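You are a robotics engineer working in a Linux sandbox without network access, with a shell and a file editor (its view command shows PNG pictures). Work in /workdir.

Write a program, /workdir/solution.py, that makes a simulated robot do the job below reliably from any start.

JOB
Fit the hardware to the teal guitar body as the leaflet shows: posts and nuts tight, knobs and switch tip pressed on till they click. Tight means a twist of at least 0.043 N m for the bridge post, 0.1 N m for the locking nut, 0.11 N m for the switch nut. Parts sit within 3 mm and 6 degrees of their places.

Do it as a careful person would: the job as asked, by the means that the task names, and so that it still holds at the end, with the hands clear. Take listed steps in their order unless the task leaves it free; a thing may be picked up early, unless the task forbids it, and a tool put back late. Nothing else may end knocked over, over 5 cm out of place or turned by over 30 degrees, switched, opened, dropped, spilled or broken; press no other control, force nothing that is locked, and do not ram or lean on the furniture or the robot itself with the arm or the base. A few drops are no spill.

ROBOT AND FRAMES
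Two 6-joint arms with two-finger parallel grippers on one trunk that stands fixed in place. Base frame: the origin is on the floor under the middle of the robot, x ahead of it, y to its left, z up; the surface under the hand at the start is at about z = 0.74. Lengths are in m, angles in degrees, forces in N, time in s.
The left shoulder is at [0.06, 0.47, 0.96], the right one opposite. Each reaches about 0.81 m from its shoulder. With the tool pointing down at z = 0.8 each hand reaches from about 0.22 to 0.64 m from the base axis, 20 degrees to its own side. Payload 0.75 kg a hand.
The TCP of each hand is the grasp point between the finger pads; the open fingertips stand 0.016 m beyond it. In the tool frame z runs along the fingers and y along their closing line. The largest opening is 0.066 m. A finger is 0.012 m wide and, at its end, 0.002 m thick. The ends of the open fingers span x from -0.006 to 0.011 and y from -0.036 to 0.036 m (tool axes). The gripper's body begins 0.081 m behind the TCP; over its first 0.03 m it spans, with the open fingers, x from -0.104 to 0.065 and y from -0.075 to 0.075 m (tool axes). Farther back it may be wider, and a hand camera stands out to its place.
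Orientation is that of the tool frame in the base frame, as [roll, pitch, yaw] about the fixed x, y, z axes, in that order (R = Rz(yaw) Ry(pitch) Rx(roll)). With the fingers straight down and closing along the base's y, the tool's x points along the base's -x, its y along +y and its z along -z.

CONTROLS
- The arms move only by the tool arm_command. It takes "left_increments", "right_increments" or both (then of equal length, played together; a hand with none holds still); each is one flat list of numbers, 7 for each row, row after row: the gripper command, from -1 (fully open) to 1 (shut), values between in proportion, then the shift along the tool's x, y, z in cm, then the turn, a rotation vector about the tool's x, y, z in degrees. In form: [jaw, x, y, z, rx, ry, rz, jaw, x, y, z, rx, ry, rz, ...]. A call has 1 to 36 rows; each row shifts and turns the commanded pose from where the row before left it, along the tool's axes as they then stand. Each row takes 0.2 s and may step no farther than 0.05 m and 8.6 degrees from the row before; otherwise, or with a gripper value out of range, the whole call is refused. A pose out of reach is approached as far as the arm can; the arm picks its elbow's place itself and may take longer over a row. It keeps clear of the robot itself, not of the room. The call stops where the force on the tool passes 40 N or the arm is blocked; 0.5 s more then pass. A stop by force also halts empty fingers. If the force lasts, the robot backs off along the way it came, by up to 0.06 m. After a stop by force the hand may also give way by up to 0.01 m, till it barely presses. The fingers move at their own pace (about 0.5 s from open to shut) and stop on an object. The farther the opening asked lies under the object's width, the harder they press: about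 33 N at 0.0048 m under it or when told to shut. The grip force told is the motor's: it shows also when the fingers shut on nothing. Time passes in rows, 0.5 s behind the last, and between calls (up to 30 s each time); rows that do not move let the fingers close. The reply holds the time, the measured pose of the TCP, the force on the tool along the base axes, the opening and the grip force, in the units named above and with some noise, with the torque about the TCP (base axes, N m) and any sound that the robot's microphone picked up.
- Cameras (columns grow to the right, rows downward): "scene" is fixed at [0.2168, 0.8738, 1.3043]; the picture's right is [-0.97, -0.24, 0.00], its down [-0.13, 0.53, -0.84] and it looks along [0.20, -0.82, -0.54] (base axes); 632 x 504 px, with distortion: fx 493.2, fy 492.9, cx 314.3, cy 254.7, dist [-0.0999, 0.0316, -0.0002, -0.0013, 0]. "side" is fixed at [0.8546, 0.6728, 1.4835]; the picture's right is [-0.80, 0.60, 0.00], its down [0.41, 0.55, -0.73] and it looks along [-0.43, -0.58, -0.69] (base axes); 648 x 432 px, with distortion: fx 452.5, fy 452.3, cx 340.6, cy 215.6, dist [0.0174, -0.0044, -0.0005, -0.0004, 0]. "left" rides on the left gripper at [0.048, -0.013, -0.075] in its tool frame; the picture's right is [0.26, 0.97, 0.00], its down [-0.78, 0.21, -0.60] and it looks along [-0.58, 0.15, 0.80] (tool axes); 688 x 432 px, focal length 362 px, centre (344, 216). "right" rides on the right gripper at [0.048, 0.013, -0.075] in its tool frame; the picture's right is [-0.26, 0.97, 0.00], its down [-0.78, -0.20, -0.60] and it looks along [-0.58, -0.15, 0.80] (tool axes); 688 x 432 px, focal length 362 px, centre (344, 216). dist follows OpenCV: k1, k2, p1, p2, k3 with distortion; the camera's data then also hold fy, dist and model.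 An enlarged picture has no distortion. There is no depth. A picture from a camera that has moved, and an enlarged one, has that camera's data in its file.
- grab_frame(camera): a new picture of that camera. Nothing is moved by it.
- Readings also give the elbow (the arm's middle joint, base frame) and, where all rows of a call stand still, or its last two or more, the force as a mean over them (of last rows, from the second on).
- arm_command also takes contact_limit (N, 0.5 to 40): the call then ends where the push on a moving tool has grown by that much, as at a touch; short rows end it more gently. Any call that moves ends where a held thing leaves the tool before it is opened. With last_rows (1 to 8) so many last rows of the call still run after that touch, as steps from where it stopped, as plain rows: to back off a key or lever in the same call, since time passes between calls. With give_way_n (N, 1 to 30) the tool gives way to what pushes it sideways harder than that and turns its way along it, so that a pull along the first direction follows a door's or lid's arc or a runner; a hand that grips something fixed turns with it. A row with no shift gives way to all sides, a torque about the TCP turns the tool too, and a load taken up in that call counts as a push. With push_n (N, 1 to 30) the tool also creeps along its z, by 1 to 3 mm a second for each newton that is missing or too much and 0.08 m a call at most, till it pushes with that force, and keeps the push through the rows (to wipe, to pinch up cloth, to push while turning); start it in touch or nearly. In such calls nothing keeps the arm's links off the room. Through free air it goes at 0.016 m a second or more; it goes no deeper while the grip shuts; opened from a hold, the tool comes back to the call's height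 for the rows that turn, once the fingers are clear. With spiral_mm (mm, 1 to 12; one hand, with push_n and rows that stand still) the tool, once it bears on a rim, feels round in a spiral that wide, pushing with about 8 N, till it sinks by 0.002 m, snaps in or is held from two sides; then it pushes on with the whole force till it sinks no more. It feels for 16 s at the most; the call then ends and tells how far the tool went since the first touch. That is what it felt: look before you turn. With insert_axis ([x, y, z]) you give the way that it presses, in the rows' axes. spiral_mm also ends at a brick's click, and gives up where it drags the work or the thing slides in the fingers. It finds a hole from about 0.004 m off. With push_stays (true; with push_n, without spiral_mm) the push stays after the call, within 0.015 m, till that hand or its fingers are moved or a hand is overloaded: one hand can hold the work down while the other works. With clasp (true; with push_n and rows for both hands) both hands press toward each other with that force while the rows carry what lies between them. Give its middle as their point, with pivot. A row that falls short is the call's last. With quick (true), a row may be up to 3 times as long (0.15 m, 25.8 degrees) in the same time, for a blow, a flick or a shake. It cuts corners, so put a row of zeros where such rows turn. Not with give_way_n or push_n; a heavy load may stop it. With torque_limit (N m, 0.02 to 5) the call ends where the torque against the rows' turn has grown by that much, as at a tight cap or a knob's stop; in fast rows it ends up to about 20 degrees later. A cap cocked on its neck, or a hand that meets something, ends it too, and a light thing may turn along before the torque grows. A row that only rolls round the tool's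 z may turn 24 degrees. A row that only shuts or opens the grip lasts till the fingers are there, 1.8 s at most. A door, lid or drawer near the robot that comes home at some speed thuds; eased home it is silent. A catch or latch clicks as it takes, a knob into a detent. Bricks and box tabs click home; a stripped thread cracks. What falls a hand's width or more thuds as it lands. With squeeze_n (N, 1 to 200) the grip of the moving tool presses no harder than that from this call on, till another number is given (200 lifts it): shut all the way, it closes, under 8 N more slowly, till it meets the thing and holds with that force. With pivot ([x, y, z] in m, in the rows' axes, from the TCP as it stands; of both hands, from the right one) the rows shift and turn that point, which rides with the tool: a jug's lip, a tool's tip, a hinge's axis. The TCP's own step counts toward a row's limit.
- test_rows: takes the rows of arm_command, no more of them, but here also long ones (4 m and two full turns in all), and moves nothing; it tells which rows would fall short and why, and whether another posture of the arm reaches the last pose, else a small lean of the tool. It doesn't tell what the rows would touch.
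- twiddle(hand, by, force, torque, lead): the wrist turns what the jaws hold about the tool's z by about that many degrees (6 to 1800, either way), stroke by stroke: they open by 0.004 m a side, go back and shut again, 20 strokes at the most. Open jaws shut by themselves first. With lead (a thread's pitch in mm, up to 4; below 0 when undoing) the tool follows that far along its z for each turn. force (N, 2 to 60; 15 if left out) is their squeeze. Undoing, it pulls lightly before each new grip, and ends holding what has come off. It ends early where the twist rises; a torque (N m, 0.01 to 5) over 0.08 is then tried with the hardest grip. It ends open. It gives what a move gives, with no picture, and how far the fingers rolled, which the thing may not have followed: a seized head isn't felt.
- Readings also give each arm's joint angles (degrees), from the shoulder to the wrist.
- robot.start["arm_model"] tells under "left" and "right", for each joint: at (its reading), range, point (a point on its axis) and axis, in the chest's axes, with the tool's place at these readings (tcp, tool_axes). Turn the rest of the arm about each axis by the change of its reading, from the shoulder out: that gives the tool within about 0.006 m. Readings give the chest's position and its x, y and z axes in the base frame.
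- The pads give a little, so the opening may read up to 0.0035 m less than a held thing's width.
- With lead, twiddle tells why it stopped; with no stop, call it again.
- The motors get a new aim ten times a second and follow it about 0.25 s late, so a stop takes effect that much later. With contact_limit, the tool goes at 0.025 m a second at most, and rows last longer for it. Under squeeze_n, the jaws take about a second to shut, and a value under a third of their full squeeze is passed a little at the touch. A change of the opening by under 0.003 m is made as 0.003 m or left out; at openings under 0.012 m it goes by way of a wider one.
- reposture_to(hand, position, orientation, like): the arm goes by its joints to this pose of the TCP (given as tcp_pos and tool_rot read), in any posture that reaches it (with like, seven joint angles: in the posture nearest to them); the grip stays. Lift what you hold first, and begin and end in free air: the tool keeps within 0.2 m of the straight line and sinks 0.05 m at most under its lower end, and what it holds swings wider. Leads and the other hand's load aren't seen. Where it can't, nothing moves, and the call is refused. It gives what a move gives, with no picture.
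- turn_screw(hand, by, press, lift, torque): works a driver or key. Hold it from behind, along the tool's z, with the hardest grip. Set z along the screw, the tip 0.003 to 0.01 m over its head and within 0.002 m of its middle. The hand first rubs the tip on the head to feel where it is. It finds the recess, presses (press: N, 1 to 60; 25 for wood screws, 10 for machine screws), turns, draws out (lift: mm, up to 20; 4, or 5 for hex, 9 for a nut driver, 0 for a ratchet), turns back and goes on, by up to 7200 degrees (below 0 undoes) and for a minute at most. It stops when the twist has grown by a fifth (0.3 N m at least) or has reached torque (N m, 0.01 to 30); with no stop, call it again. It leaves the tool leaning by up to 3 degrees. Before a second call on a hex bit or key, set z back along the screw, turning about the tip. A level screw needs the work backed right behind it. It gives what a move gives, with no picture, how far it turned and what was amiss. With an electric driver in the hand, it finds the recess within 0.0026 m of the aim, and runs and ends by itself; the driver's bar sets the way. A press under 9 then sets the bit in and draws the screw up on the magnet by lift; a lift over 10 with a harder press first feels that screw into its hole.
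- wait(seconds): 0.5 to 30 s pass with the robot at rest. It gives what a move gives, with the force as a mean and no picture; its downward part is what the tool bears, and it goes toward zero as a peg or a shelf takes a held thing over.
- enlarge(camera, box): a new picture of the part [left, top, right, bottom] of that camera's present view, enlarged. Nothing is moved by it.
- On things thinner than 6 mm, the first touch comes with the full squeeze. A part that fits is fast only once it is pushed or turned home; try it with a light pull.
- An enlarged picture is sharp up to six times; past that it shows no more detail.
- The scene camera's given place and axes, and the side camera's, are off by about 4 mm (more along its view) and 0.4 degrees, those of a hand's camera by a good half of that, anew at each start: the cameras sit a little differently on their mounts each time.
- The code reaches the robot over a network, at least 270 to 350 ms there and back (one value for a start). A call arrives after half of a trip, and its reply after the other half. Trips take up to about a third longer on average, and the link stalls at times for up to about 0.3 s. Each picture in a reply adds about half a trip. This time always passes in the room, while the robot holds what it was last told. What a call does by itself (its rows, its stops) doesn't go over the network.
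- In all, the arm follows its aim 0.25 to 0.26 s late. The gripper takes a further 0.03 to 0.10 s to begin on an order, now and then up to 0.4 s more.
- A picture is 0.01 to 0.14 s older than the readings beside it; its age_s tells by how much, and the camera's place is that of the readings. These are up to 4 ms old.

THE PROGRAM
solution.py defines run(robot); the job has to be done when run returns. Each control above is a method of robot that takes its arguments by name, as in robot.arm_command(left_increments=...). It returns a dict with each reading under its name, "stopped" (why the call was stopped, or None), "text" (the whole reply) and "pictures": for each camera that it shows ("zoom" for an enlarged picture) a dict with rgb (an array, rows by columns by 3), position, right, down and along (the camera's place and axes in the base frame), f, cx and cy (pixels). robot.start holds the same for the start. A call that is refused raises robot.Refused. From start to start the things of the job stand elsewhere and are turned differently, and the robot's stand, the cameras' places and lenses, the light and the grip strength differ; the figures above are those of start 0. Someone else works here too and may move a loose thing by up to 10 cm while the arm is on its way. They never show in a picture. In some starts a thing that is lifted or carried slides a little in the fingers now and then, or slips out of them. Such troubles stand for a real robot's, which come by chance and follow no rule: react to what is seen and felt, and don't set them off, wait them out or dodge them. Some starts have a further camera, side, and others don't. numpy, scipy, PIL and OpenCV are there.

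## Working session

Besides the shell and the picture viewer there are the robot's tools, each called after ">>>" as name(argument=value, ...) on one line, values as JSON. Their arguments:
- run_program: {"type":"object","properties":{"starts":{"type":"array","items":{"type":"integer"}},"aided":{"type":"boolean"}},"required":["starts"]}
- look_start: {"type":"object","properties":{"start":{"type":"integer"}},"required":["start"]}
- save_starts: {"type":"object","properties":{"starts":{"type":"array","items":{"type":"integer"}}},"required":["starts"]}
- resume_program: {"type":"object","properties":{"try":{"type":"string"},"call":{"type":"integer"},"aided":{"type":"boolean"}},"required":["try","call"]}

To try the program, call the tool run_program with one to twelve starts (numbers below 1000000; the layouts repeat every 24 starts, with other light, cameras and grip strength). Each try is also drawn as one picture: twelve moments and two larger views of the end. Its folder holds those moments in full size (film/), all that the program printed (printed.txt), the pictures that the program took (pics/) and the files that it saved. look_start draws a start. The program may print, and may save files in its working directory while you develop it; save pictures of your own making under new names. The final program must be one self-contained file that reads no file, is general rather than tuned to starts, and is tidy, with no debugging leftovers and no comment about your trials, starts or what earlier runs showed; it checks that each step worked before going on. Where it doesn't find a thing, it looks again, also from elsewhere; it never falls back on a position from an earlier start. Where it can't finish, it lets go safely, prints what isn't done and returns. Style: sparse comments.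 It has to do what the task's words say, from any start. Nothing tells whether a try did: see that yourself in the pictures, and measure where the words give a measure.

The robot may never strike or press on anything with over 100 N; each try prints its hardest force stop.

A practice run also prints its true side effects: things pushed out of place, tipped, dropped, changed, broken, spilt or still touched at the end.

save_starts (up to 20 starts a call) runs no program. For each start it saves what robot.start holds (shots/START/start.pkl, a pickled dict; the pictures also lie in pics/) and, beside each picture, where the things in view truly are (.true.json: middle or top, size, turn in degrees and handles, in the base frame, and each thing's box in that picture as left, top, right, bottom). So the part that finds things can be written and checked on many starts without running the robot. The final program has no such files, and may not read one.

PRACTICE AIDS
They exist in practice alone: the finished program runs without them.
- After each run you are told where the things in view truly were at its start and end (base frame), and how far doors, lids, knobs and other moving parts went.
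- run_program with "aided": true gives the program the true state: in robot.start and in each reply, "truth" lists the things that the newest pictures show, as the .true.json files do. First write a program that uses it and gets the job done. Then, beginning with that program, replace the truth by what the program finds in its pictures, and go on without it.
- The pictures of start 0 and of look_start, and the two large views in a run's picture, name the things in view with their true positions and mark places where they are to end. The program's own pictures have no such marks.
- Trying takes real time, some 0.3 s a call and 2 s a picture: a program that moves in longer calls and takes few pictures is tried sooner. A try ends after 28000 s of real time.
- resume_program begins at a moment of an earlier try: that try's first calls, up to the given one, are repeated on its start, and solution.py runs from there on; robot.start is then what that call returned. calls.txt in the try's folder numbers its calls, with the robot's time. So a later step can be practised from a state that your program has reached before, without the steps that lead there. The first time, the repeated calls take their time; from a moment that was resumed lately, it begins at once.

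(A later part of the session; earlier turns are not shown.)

```bash
cd /workdir; cat src/p3_models.py src/p5_world.py src/p6_motion.py
```

```text
# ---------------------------------------------------------------- shapes

PAD = np.array([3.3, 0, 16.4]) * MM


def blade(depth):
    """Corners of a finger's section at a depth from its end, in mm, for the finger on the tool's +y side."""
    return [(x, y, 16.4 - depth) for x in (-1.8 - 0.355 * depth, 8.3 + 0.19 * depth) for y in (0.09 * depth, 1.5 + 0.47 * depth)]


def both_fingers(points, opening):
    return [np.array(points) * MM * (1, side, 1) + (0, side * opening / 2, 0) for side in (-1, 1)]


def finger_hulls(opening):
    knuckle = [(x, y, z) for x, z in ((16, -28), (25, -40), (29, -46), (29, -56), (-24, -50), (0, -62)) for y in (4.5, 28)]
    return both_fingers(blade(-0.4) + blade(66), opening - 0.5 * MM) + both_fingers(knuckle, opening)


def box(x, y, z, step):
    axes = [np.linspace(a, b, 2 + int((b - a) / step)) for a, b in (x, y, z)]
    points = np.array(list(itertools.product(*axes)))
    return points[((points == points.min(0)) | (points == points.max(0))).any(1)]


FINGERTIP = np.vstack([resample(np.array(blade(d))[[0, 1, 3, 2]], 2.8)[0] for d in (0, 2, 5, 8, 12, 16, 21, 26)] + [blade(0)])
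FINGER = np.vstack([blade(d) for d in range(0, 67, 11)] + [box((-24, 29), (5, 28), (-56, -46), 14), [(25, 16, -40)]])
HAND = MM * np.vstack([box((-25, 25), (-76, 76), (-105, -79), 16), box((-104, -25), (-25, 25), (-140, -97), 16),
                       box((-22, 22), (-34, 34), (-24, 1), 15) @ about(1, rad(-37)).T + (48, 0, -75),
                       box((-30, 30), (-35, 35), (-230, -130), 30)])

POST = Turned([(0, 0), (1.8, 0), (2.7, 1.3), (2.7, 8), (7.9, 8), (7.9, 12), (2, 12), (2, 20.4), (1, 22), (0, 22)], (2, 7))
SPACER = Turned([(4.2, 0), (7, 0), (7, 7.6), (6.6, 8), (4.2, 8), (3.5, 7.3), (3.5, 0.7)])
NUT = Turned([(4.2, 0), (7.9, 0), (7.9, 8.8), (7, 10.8), (0, 12), (0, 8), (3.3, 8), (3.3, 0.8)])
KNOB = Turned([(4.2, 0), (12.4, 0), (12.4, 10.4), (11.5, 13.1), (7.6, 14), (0, 14), (0, 9), (3.3, 9), (3.3, 0.8)])
TIP = Turned([(2.9, 0), (4.5, 0), (4.5, 8.7), (4.85, 13), (3.5, 15.8), (0, 16.6), (0, 8), (2.1, 8), (2.1, 0.8)], (3,))
WASHER = Turned([(6.5, 0), (17, 0), (17, 1.5), (16.7, 1.8), (6.8, 1.8), (6.4, 1.4)])
WASHER.cloud += UP * 2 * MM  # a thin part that the fingers must stay well above
SWITCH_NUT = Turned([(7.1, 0), (9.5, 0), (9.5, 5.7), (9.2, 6), (7.1, 6), (6.35, 5.3), (6.35, 0.7)])
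TAILPIECE = Flat(oblong(0, 0, 11, 100.6, 18, 9), circle(-41, 0, 11, 3.7), circle(41, 0, 11, 3.7), oblong(0, 0, 11, 59.4, 16.2, 3),
                 tiers=[oblong(0, 0, 15, 54.4, 11.1, 1.5)])
BRIDGE = Flat(oblong(0, 0, 9, 86.6, 13.7, 6.85), circle(-37, 0, 9, 2.6), circle(37, 0, 9, 2.6), oblong(0, 0, 9, 62.6, 8.8, 0.01),
              *[oblong(10.4 * i - 26, 2.1 - 2.1 * (i % 3), 12, 8.6, 2.8, 0.3) for i in range(6)])
PICKUP = Flat(oblong(0, 0, 25.2, 70, 38, 3), *[circle(10.2 * i - 25.5, y, 26, 2.3) for i in range(6) for y in (-9, 9)],
              tiers=[oblong(0, 0, 26, 68.4, 36.4, 2.5)])
RING = Flat(oblong(0, 0, 8, 89, 46, 3), oblong(0, 0, 8, 72, 40.2, 3.5), oblong(0, 0, 7.3, 70.7, 38.9, 3.2),
            walls=[oblong(0, 0, 0, 89, 46, 3), oblong(0, 0, 0, 70.7, 38.9, 3.2)[::-1]])
GUARD_OUTLINE = 1.008 * np.array([
    (63.6, -4.9), (63.1, 2.3), (61.9, 9.7), (60.6, 14.5), (58.9, 17.9), (56.1, 19), (52.5, 19.7), (44, 20.6), (24.4, 21.5),
    (4.3, 21.9), (-17.6, 21.9), (-31.3, 21.6), (-44, 20.9), (-53.3, 19.8), (-56.9, 18.9), (-58.9, 17.8), (-60.2, 13.4),
    (-59.7, 7.9), (-58.3, 3.7), (-56.1, -0.3), (-53.7, -3.4), (-49.1, -7.8), (-44.4, -11.1), (-36.7, -14.3), (-30.3, -16),
    (-18.6, -18.1), (-2, -20.2), (22.5, -22.6), (38.9, -24.2), (46.1, -24.3), (53.4, -23), (57.2, -21.2), (61, -17.4),
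    (62.7, -13.7), (63.5, -9.4)])
GUARD = Flat(level(GUARD_OUTLINE, 3), circle(-46, 4.3, 3, 2.5), circle(46, -4.3, 3, 2.5), walls=[level(GUARD_OUTLINE, 0)])
STAND = [Flat(oblong(0, 0, -10, 92, 48, 0.5)), *[Flat(oblong(x, 0, 0, 8, 36, 0.5)) for x in (-35, 35)]]

BUSHING = Turned([(3.25, 0), (5.75, 0), (5.75, 2.5), (5.3, 3), (4.3, 3), (3.25, 1.8)], (0,))
STUD = Turned([(0, 0), (2.9, 0), (2.9, 23.8), (2, 25), (0, 25)])
SHAFT = Turned([(0, 2.5), (3, 2.5), (3, 11.3), (2, 13), (0, 13)], (2,))
HEXAGON = Flat(circle(0, 0, 2.5, 6.25, 6))
POT = Group((SHAFT, (0, 0, 0)), (HEXAGON, (0, 0, 0)))
GUARD_PIN = Turned([(0, 0), (5, 0), (5, 8), (2, 8), (2, 13.5), (1.05, 15.2), (0, 15.2)], (4,))
SWITCH = Turned([(0, 0), (6, 0), (6, 4.4), (5, 5.5), (5, 7), (1.8, 7), (1.8, 19.8), (1, 21), (0, 21)], (5, 6))
CAVITY = Drawn(oblong(0, 0, 0, 71, 39.2, 3.1))
SOCKET = Turned([(3.5, 0), (6, 0), (6, 9.8), (5.8, 10), (4.2, 10), (3.5, 9.3)])

# The body's own frame lies on its top between the bushings, with y toward its tail.
BODY_OUTLINE = level([
    (-113, 153), (-128, 140), (-144, 116), (-150, 97), (-153, 80), (-153, 50), (-146, 21), (-134, -7), (-114, -36), (-105, -57),
    (-103, -78), (-106, -104), (-118, -146), (-121, -166), (-121, -183), (-116, -195), (-108, -204), (-101, -206), (-91, -206),
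    (-71, -194), (-54, -195), (-42, -204), (-35, -220), (-30, -243), (26, -243), (57, -253), (77, -253), (94, -248), (103, -241),
    (112, -230), (117, -217), (118, -202), (113, -176), (93, -126), (91, -115), (92, -98), (97, -77), (102, -67), (133, -21),
    (147, 11), (151, 29), (152, 60), (149, 77), (140, 98), (131, 112), (116, 125), (97, 136), (72, 144), (-8, 159), (-45, 165),
    (-72, 165), (-97, 160)], 0) + (1.2, -0.6, 0)
BODY_DEPTH = 49 * MM
BUSHINGS = [(37, 0, 0), (-37, 0, 0)]
STUDS = [(41, 44, 0), (-41, 44, 0)]
POTS = [(-74, 126, 0), (-110, 88, 0), (-118, 37, 0), (-98, -11, 0)]
GUARD_PINS = [(-70, -62, 0), (-78, -154, 0)]
CAVITIES = [(0, -46, 0), (0, -144, 0)]
SWITCHES = [(76, -209, 0)]
HOLLOWS = [*[oblong(x, y, -11, 71, 39, 3) for x, y, z in CAVITIES], oblong(0, -211, -16, 58, 72, 3)]
FIXTURES = [(shape, at) for shape, places in ((BUSHING, BUSHINGS), (STUD, STUDS), (POT, POTS), (GUARD_PIN, GUARD_PINS),
                                              (CAVITY, CAVITIES), (SWITCH, SWITCHES)) for at in places]
BODY = Group((Drawn(BODY_OUTLINE), (0, 0, 0)), *[(CAVITY, at) for at in CAVITIES], *[(BUSHING, at) for at in BUSHINGS],
             *[(HEXAGON, at) for at in POTS])

# The mat's own frame lies on its top under the washer's stand.
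MAT_OUTLINE = oblong(0, 56, 0, 290, 170, 0.1)
MAT_DEPTH = 10 * MM
SOCKETS = [(-58, 0, 0), (-116, 0, 0)]
MAT = Drawn(MAT_OUTLINE, circle(0, 0, 9.8, 17), circle(58, 0, 14, 9.3), *[circle(x, y, 10, 6) for x, y, z in SOCKETS])
MAT_STANDS = [(Flat(circle(0, 0, 8, r), tiers=[circle(0, 0, top, 5)]), (x, 0, 0)) for x, r, top in ((0, 11, 10), (58, 9, 12))]
MAT_SOLIDS = [*[(SOCKET, at) for at in SOCKETS], *MAT_STANDS, (Flat(circle(0, 0, 8, 2)), (116, 0, 0)),
              *[(Flat(circle(0, 0, 7, 3)), (x, y, 0)) for x in (0, 58) for y in (56, 112)]]
MAT_MARKS = [*[(SOCKET, at) for at in SOCKETS], (WASHER, (0, 0, 8)), (SWITCH_NUT, (58, 0, 8))]
CRADLE_PEG = Flat(circle(0, 0, -16, 7))
BODY_SOLIDS = [*[(shape, at) for shape, at in FIXTURES if isinstance(shape, Turned)], *[(s, at) for s in (SHAFT, HEXAGON) for at in POTS],
               *[(CRADLE_PEG, at) for at in ((0, 162, 0), (-110, 162, 0), (91, 146, 0), (-131, -22, 0), (70, -256, 0))]]


# ---------------------------------------------------------------- plan views

class Chart:
    """A grid on a level over the bench; rows run along x and columns along y."""

    def __init__(self, z, cell, low=(0.1, -0.9), high=(0.9, 0.752)):
        self.z, self.cell, self.low = z, cell, np.array(low)
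        self.shape = tuple(np.round((np.array(high) - low) / cell).astype(int))

    def point(self, index):
        xy = self.low + np.asarray(index) * self.cell
        return np.concatenate([xy, np.full_like(xy[..., :1], self.z)], -1)

    def index(self, X):
        cells = np.round((np.asarray(X)[..., :2] - self.low) / self.cell).astype(int)
        return np.clip(cells[..., 0], 0, self.shape[0] - 1), np.clip(cells[..., 1], 0, self.shape[1] - 1)

    def inside(self, curve, margin=0.):
        corners = [np.stack(self.index(curve)[::-1], 1).astype(np.int32)]
        mask = cv2.fillPoly(np.zeros(self.shape, np.uint8), corners, 1)
        return cv2.polylines(mask, corners, True, int(margin >= 0), 1 + int(2 * abs(margin) / self.cell)) > 0

    def warp(self, picture, image):
        K = np.array([[picture.f, 0, picture.c[0]], [0, picture.f, picture.c[1]], [0, 0, 1]])
        frame = np.c_[(0, self.cell, 0), (self.cell, 0, 0), self.point((0, 0)) - picture.pose.p]
        return cv2.warpPerspective(image, K @ picture.pose.R.T @ frame, self.shape[::-1], flags=cv2.INTER_LINEAR | cv2.WARP_INVERSE_MAP)

    def steepness(self, picture):
        """For each cell the cosine of the angle that the picture sees it under, or 0."""
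        x, y = (self.low[k] + np.arange(self.shape[k], dtype=np.float32) * self.cell - picture.pose.p[k] for k in (0, 1))
        x, y, z = x[:, None], y[None], self.z - picture.pose.p[2]
        ahead = x * picture.pose.axis[0] + y * picture.pose.axis[1] + z * picture.pose.axis[2] > 0
        return np.float32(max(-z, 0) / np.sqrt(x * x + y * y + z * z) * ahead * (self.warp(picture, picture.free() * 255) > 250))

    def gather(self, pictures):
        """Sums up the edges that the pictures show on this level."""
        total, weights = np.zeros((*self.shape, 3), np.float32), np.full(self.shape, 0.01, np.float32)
        for picture in pictures:
            weight = cv2.erode(self.steepness(picture), np.ones((5, 5))) ** 6
            if weight.max() > 0.01:
                small = picture.shrunk(self.cell / 1.5 / MM)
                tensor = gradients(cv2.GaussianBlur(self.warp(small, small.rgb), (0, 0), 0.5))
                total += tensor * (weight / (tensor[..., 0] + tensor[..., 2] + 30))[..., None]
                weights += weight
        self.tensor = total / weights[..., None]
        return self

    def seek(self, shape, z, count, turns=1):
        """The best level poses for a shape with that many equal turns, from the gathered edges."""
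        points, tangents = shape.edges(UP, 2.5 * self.cell)
        reach = int(norm(points, axis=1).max() / self.cell) + 2
        maps = [edge_strength(self.tensor, np.cos(a), np.sin(a)) for a in np.arange(12) * np.pi / 12]
        clutter = cv2.blur(np.mean(maps, 0).astype(np.float32), (9, 9))
        maps = [np.pad(np.float32(m - clutter), reach) for m in maps]
        best, yaws = np.zeros((2, *self.shape), np.float32)
        for yaw in np.arange(0, 2 * np.pi / turns, 1.6 / reach):
            total, R = np.zeros(self.shape, np.float32), about(2, yaw)
            kinds = np.round(-bearing(tangents @ R.T) / 15).astype(int) % 12
            for k, (i, j, _) in zip(kinds, np.round(points @ R.T / self.cell).astype(int) + reach):
                total += maps[k][i:i + self.shape[0], j:j + self.shape[1]]
            yaws[total > best] = yaw
            best = np.maximum(best, total)
        return [Pose((*self.point(at)[:2], z), about(2, yaws[at])) for at in peaks(best, reach // 3)[:count]]


def peaks(score, radius, least=0.):
    found = np.argwhere((score >= cv2.dilate(score, disc(radius))) & (score > least))
    return sorted(map(tuple, found), key=lambda at: -score[at])


def disc(radius):
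    return cv2.getStructuringElement(cv2.MORPH_ELLIPSE, (2 * int(radius) + 1,) * 2)


def best_views(pictures, X, count):
    shown = [p for p in pictures if p.sees(X)]
    return sorted(shown, key=lambda p: norm(p.pose.p - X) + norm((p.pose.p - X)[:2]))[:count]


# ---------------------------------------------------------------- the room

def tint(rgb):
    """Two hue coordinates and the brightness, all logarithmic."""
    logs = np.log(cv2.blur(rgb, (3, 3)) + np.float32(8))
    return cv2.transform(logs, np.array([[1, -1, 0], [0, 1, -1], [0.33, 0.33, 0.33]]))


def bare_masks(pictures, body, mat):
    """For each picture of one camera, the pixels that show the body, the mat or the main colour of a stretch of bench."""
    chart, table = Chart(0, 4 * MM), body.p[2] - BODY_DEPTH
    x, y, _ = np.moveaxis(chart.point(np.dstack(np.indices(chart.shape))) - body.p, 2, 0)
    outline = body @ (BODY_OUTLINE * MM)
    on_body, on_mat = chart.inside(outline), chart.inside(mat @ (MAT_OUTLINE * MM), 0.008)
    stretches = [(chart.inside(outline, 0.06) & ~chart.inside(outline, 0.03), x < 1, 0.12),
                 ((abs(x) < 0.15) & (abs(y - 0.5) < 0.08), y > 0.37, 0.07), ((abs(x) < 0.2) & (y < -0.78), y < -0.65, 0.15)]
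    pixels = np.dstack(np.indices(pictures[0].rgb.shape[:2])[::-1, ::2, ::2])
    views = [(tint(p.rgb)[::2, ::2], p.free()[::2, ::2] > 0, chart.index(p.on_level(pixels, table))) for p in pictures]
    usual = [np.median(np.vstack([c[free & sample[at]] for c, free, at in views] + [[(9, 9, 9)]]), 0) for sample, _, _ in stretches]
    for picture, (colour, free, at) in zip(pictures, views):
        bare = on_body[chart.index(picture.on_level(pixels, body.p[2]))] | on_mat[at]
        for (_, stretch, leeway), c in zip(stretches, usual):
            bare |= stretch[at] & (norm((colour - c)[..., :2], axis=2) < leeway) & (abs(colour[..., 2] - c[2] + 0.25) < 0.65)
        mask = cv2.morphologyEx(cv2.morphologyEx(np.uint8(free & bare) * 255, cv2.MORPH_OPEN, disc(2)), cv2.MORPH_CLOSE, disc(2))
        yield cv2.resize(mask, picture.rgb.shape[1::-1])


def carve(pictures, body, mat):
    """Heights of whatever stands about: a place is clear from where the bench can be seen through it."""
    table = body.p[2] - BODY_DEPTH
    groups = [[p for p in pictures if p.arm is arm] for arm in dict.fromkeys(p.arm for p in pictures)]
    masks = [pair for group in groups for pair in zip(group, bare_masks(group, body, mat))]
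    chart = Chart(0, 4 * MM)
    heights = np.full(chart.shape, 1.1, np.float32)
    for chart.z in table + np.array([220, 190, 160, 135, 115, 100, 85, 70, 55, 40, 28, 16, 0]) * MM:
        votes = sum((chart.warp(p, mask) > 200) * (chart.steepness(p) > 0.35) for p, mask in masks)
        heights[votes >= 2] = chart.z
    bare = cv2.morphologyEx(np.uint8(heights < table + MM), cv2.MORPH_OPEN, disc(4))
    rows = bare.argmax(0)[bare.any(0)]
    front = int(np.percentile(rows, 30))
    heights[:front + 3] = table
    return cv2.morphologyEx(heights, cv2.MORPH_OPEN, disc(2)), chart.point((front, 0))[0]


class World:
    """What stands on the bench, as maps of heights: floor holds what things can lie on, ground all that stays put."""

    def __init__(self, bot, body, mat, pictures):
        self.bot, self.parts, self.stand, self.body_checked, self.chart = bot, [], None, False, Chart(0, MM)
        self.hull, self.front = carve(pictures, body, mat)
        self.build(body, mat)

    def support(self, X):
        return max(float(self.floor[self.chart.index(X)]), self.table)

    def clear_away(self, shape, pose):
        """Takes a thing that is known by its shape out of the unknown obstacles."""
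        self.hull[Chart(0, 4 * MM).inside(footprint(shape, pose), 0.014)] = 0

    def stamp(self, heights, points):
        np.maximum.at(heights, self.chart.index(points), np.float32(points[:, 2]))

    def build(self, body, mat):
        self.body, self.mat, self.table = body, mat, body.p[2] - BODY_DEPTH
        chart, outline = self.chart, body @ (BODY_OUTLINE * MM)
        self.floor = np.full(chart.shape, self.table, np.float32)
        self.floor[:chart.index((self.front + 0.01, 0))[0]] -= 0.1
        self.floor[:, chart.index(mat @ (0, 0.145, 0))[1]:] -= 2 * MM
        self.floor[chart.inside(outline, 0.014)] = self.table + 7 * MM
        self.floor[chart.inside(mat @ (MAT_OUTLINE * MM))] = mat.p[2]
        for shape, at in MAT_STANDS:
            self.floor[chart.inside(mat @ ((shape.curves[0] + at) * MM))] = mat.p[2] + 8 * MM
        self.floor[chart.inside(outline)] = body.p[2]
        for hollow in HOLLOWS:
            self.floor[chart.inside(body @ (hollow * MM))] = body.p[2] + hollow[0, 2] * MM
        clutter = cv2.resize(self.hull, chart.shape[::-1], interpolation=cv2.INTER_NEAREST)
        clutter[chart.inside(outline, 0.015) | chart.inside(mat @ (MAT_OUTLINE * MM))] = 0
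        self.ground = np.maximum(np.maximum(clutter, self.floor), np.float32(self.table))
        for pose, things in ((body, BODY_SOLIDS), (mat, MAT_SOLIDS)):
            for shape, at in things:
                self.stamp(self.ground, pose @ (shape.cloud + np.array(at) * MM))
        for shape in STAND if self.stand else ():
            self.stamp(self.ground, self.stand @ shape.cloud)
        self.ground[:chart.index((0.19, 0))[0]] = self.table + 0.03
        for arm in self.bot.arms:
            self.ground[chart.inside(circle(*arm.shoulder, 0.11))] = arm.shoulder[2] + 0.04

    def obstacles(self, without=None):
        heights = self.ground.copy()
        for part in self.parts:
            if part is not without and part.pose is not None:
                self.stamp(heights, part.pose @ part.kind.shape.cloud)
        return Obstacles(self.chart, heights)


def footprint(shape, pose):
    return cv2.convexHull(np.float32(pose @ shape.corners)[:, :2].copy())[:, 0]


class Obstacles:
    def __init__(self, chart, heights):
        self.chart = chart
        self.close, self.near = cv2.dilate(heights, disc(1)), cv2.dilate(heights, disc(3))
        self.wide = cv2.dilate(heights, np.ones((15, 15), np.uint8))
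        self.far = cv2.dilate(heights, np.ones((45, 45), np.uint8))

    def gap(self, heights, poses, points):
        """For each pose, the least height of these points over a map."""
        X = np.float32(points) @ np.float32(flip(poses.R)) + np.float32(poses.p)[:, None]
        return (X[..., 2] - heights[self.chart.index(X)]).min(1)

    def hand_gap(self, poses, opening, load=()):
        """The least height of the whole hand and its load over things, with a wide berth."""
        points = np.vstack([HAND, *both_fingers(FINGER, opening), *load])
        return self.gap(self.far, poses, points)

    def hides(self, X, eye):
        along = X[..., None, :] + unit(eye - X)[..., None, :] * np.array([0.022, 0.035, 0.05, 0.07, 0.1])[:, None]
        return (along[..., 2] < self.near[self.chart.index(along)]).any(-1)


# ---------------------------------------------------------------- getting about

PARK = rad([5, -10, 95, 0, 85, 0])


def lifted(arm, q, height):
    return q - np.eye(6)[1] * height / norm((arm.tool(q).p - arm.shoulder)[:2])


def drawn_in(q):
    return np.r_[q[0], PARK[1:5], q[5]]


def travel(arm, goal, obstacles, opening=None):
    """Goes to joint angles by the lowest way that keeps a wide berth, setting the jaws meanwhile."""
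    for other in arm.bot.arms:
        if other is not arm and abs(other.q - PARK).max() > 0.1 and goal is not PARK:
            travel(other, PARK, obstacles)
    gaps = lambda qs: obstacles.hand_gap(arm.tool(qs), max(arm.opening, opening or 0), arm.load())
    first, last = gaps(np.array([arm.q, goal]))
    ways = [[lifted(arm, q, np.clip(h - gap, 0, 0.25)) for q, gap in ((arm.q, first), (goal, last))] for h in (0.03, 0.05, 0.08, 0.12, 0.16)]
    ways += [[a, drawn_in(a), drawn_in(b), b] for a, b in ([arm.q, goal], ways[1], ways[3])]
    best, best_gap = ways[-1], -1
    for way in [[]] + ways:
        points = [arm.q, *way, goal]
        qs = np.vstack([np.linspace(a, b, 2 + int(deg(abs(b - a).max()) / 2)) for a, b in zip(points, points[1:])])
        X = arm.tool(qs).p
        needed = np.minimum(0.025, np.minimum(first + 0.3 * norm(X - X[0], axis=1), last + 0.3 * norm(X - X[-1], axis=1)))
        gap = (gaps(qs) - needed + 2 * MM).min() - (arm.room(np.array(points)[1:]).min() < -8)
        if gap > best_gap:
            best, best_gap = way, gap
        if gap > 0:
            break
    arm.bias = 0 * arm.bias
    stops = [q for q, before in zip([*best, goal], [arm.q, *best]) if q is goal or abs(q - before).max() > 0.01 for _ in range(2)]
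    if opening:
        stops.insert(2 * (len(stops) > 2), opening)
    require(not arm.move(stops)['stopped'] and abs(arm.q - goal).max() < rad(5), 'the arm was stopped on its way')


def approach(arm, pose, obstacles, opening=None):
    """Travels to a pose from which fine work begins."""
    travel(arm, arm.reach(pose), obstacles, opening)
    arm.reset()


def clear_view(arm):
    if not arm.held and arm.opening < WIDE - 3 * MM:
        above = lifted(arm, arm.q, 0.05)
        arm.move([above, WIDE, above], rest=3)


def line(arm, pose, gain=0.6, step=8 * MM):
    here = arm.tool()
    swing = rotvec(pose.R @ here.R.T)
    t = np.linspace(0, 1, 3 + int(max(norm(pose.p - here.p) / step, deg(norm(swing)) / 6)))[1:, None]
    qs = arm.reach(Pose(here.p + (pose.p - here.p) * t, turn(swing * t) @ here.R))
    require(not arm.move(qs, gain)['stopped'], 'the arm was stopped')


def in_view(arm, tools, X, margin):
    """Whether the hand camera shows the points X with a margin of so many pixels, from each of the tool's poses."""
    frame = Picture(np.zeros((432, 688, 3), np.uint8), 362, (344, 216), Pose())
    frame.fingers = arm.masks()
    cameras = (tools @ arm.eye()).inv
    room = cv2.distanceTransform(frame.free(), cv2.DIST_L2, 3)
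    local = X @ flip(cameras.R) + cameras.p[:, None]
    u, v = np.moveaxis(np.clip(frame.project(local), 0, (687, 431)).astype(int), 2, 0)
    return room[v, u] * local[..., 2] / 362 > margin


def viewpoints(arm, targets, distances, obstacles, rng):
    """Joint angles from which the hand camera looks at one of the targets, drawn at random."""
    n = 2500
    R = hand_axes(rng.uniform(-180, 180, n), rng.uniform(-35, 45, n), rng.uniform(-25, 25, n))
    spot = arm.eye() @ (unit(rng.uniform((-0.2, -0.4, 1), (0.2, 0, 1), (n, 3))) * rng.uniform(*distances, (n, 1)))
    poses = Pose(targets[rng.integers(len(targets), size=n)] - apply(R, spot), R)
    qs = arm.solve(poses)
    qs = qs[(arm.room(qs) > 8) & (abs(qs[:, 3]) < rad(75)) & (qs[:, 4] > rad(25))][:500]
    return qs[obstacles.hand_gap(arm.tool(qs), arm.opening) > 0.02]


def visit(arm, targets, half, views, distances, obstacles, most=99, stops=99):
    """Shows each target to the hand camera from several sides; at each stop yields those to be looked at."""
    clear_view(arm)
    targets = np.array(targets)
    qs = viewpoints(arm, targets, distances, obstacles, np.random.default_rng(arm.bot.calls))
    eye = (arm.tool(qs) @ arm.eye()).p[:, None]
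    rays, far = unit(eye - targets), norm(eye - targets, axis=2)
    worth = in_view(arm, arm.tool(qs), targets, 0.7 * np.array(half)) & ~obstacles.hides(targets, eye)
    worth = worth * np.clip(5 * (rays[..., 2] - 0.6), 0, 1) * np.clip(8 - 5 * far / distances[1], 0, 1)
    count, plan = np.zeros(len(targets)), []
    while len(qs) and len(plan) < stops:
        gain = worth * (count < views) * (worth > 0.4)
        variety = np.min([np.minimum(deg(abs(qs - qs[i])[:, 3:].max(1)) / 90, 1) for i, _ in plan] + [np.ones(len(qs))], 0)
        i = (np.sort(gain)[:, -most:].sum(1) * (0.3 + variety)).argmax()
        chosen = [k for k in np.argsort(count - gain[i]) if gain[i, k]][:most]
        if not chosen:
            break
        plan.append((i, chosen))
        count[chosen] += 1
        worth[:, chosen] *= np.minimum(angle_between(rays[:, chosen], rays[i, chosen]) / 40, 1)
    while plan:
        i, chosen = plan.pop(np.argmin([abs(qs[i] - arm.q).max() for i, _ in plan]))
        travel(arm, qs[i], obstacles)
        yield chosen


def close_ups(world, targets, half):
    """Enlarged pictures of each target from three sides, taken by the nearer arm."""
    pictures = [[] for _ in targets]
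    for arm in world.bot.arms:
        own = [k for k, X in enumerate(targets) if world.bot.nearer(X) is arm]
        for chosen in visit(arm, [targets[k] for k in own], half, 3, (0.16, 0.24), world.obstacles()) if own else ():
            for k in chosen:
                pictures[own[k]].append(arm.look(targets[own[k]], half))
    return pictures


def sweep(arm):
    """Wide pictures of the bench on the arm's side, with the wrist turned many ways."""
    clear_view(arm)
    pictures = []
    for i, y in enumerate(np.arange(0.02, 0.7 if arm.side == 'right' else 0.6, 0.16)):
        for x in (0.29, 0.41, 0.53, 0.67)[::(-1) ** i]:
            target, n = np.array([x, -arm.sign * y, 0.75]), len(pictures)
            twist, roll = ((-45, 12), (0, -15), (45, 0), (20, 18), (-20, -10))[n % 5]
            R = hand_axes(bearing(target - arm.shoulder), np.arange(-20, 50, 5), roll) @ about(2, rad(twist))
            poses = Pose(target - R @ (arm.eye() @ (unit([0, -0.3, 1]) * (0.26 + 0.04 * ((n + 1) % 3)))), R)
            qs = arm.solve(poses)
            for q in qs[(arm.room(qs) > 11) & (poses.p[:, 2] > 0.88)][:1]:
                arm.move([q], rest=2)
                pictures.append(arm.look())
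    arm.move([PARK])
    return pictures
```

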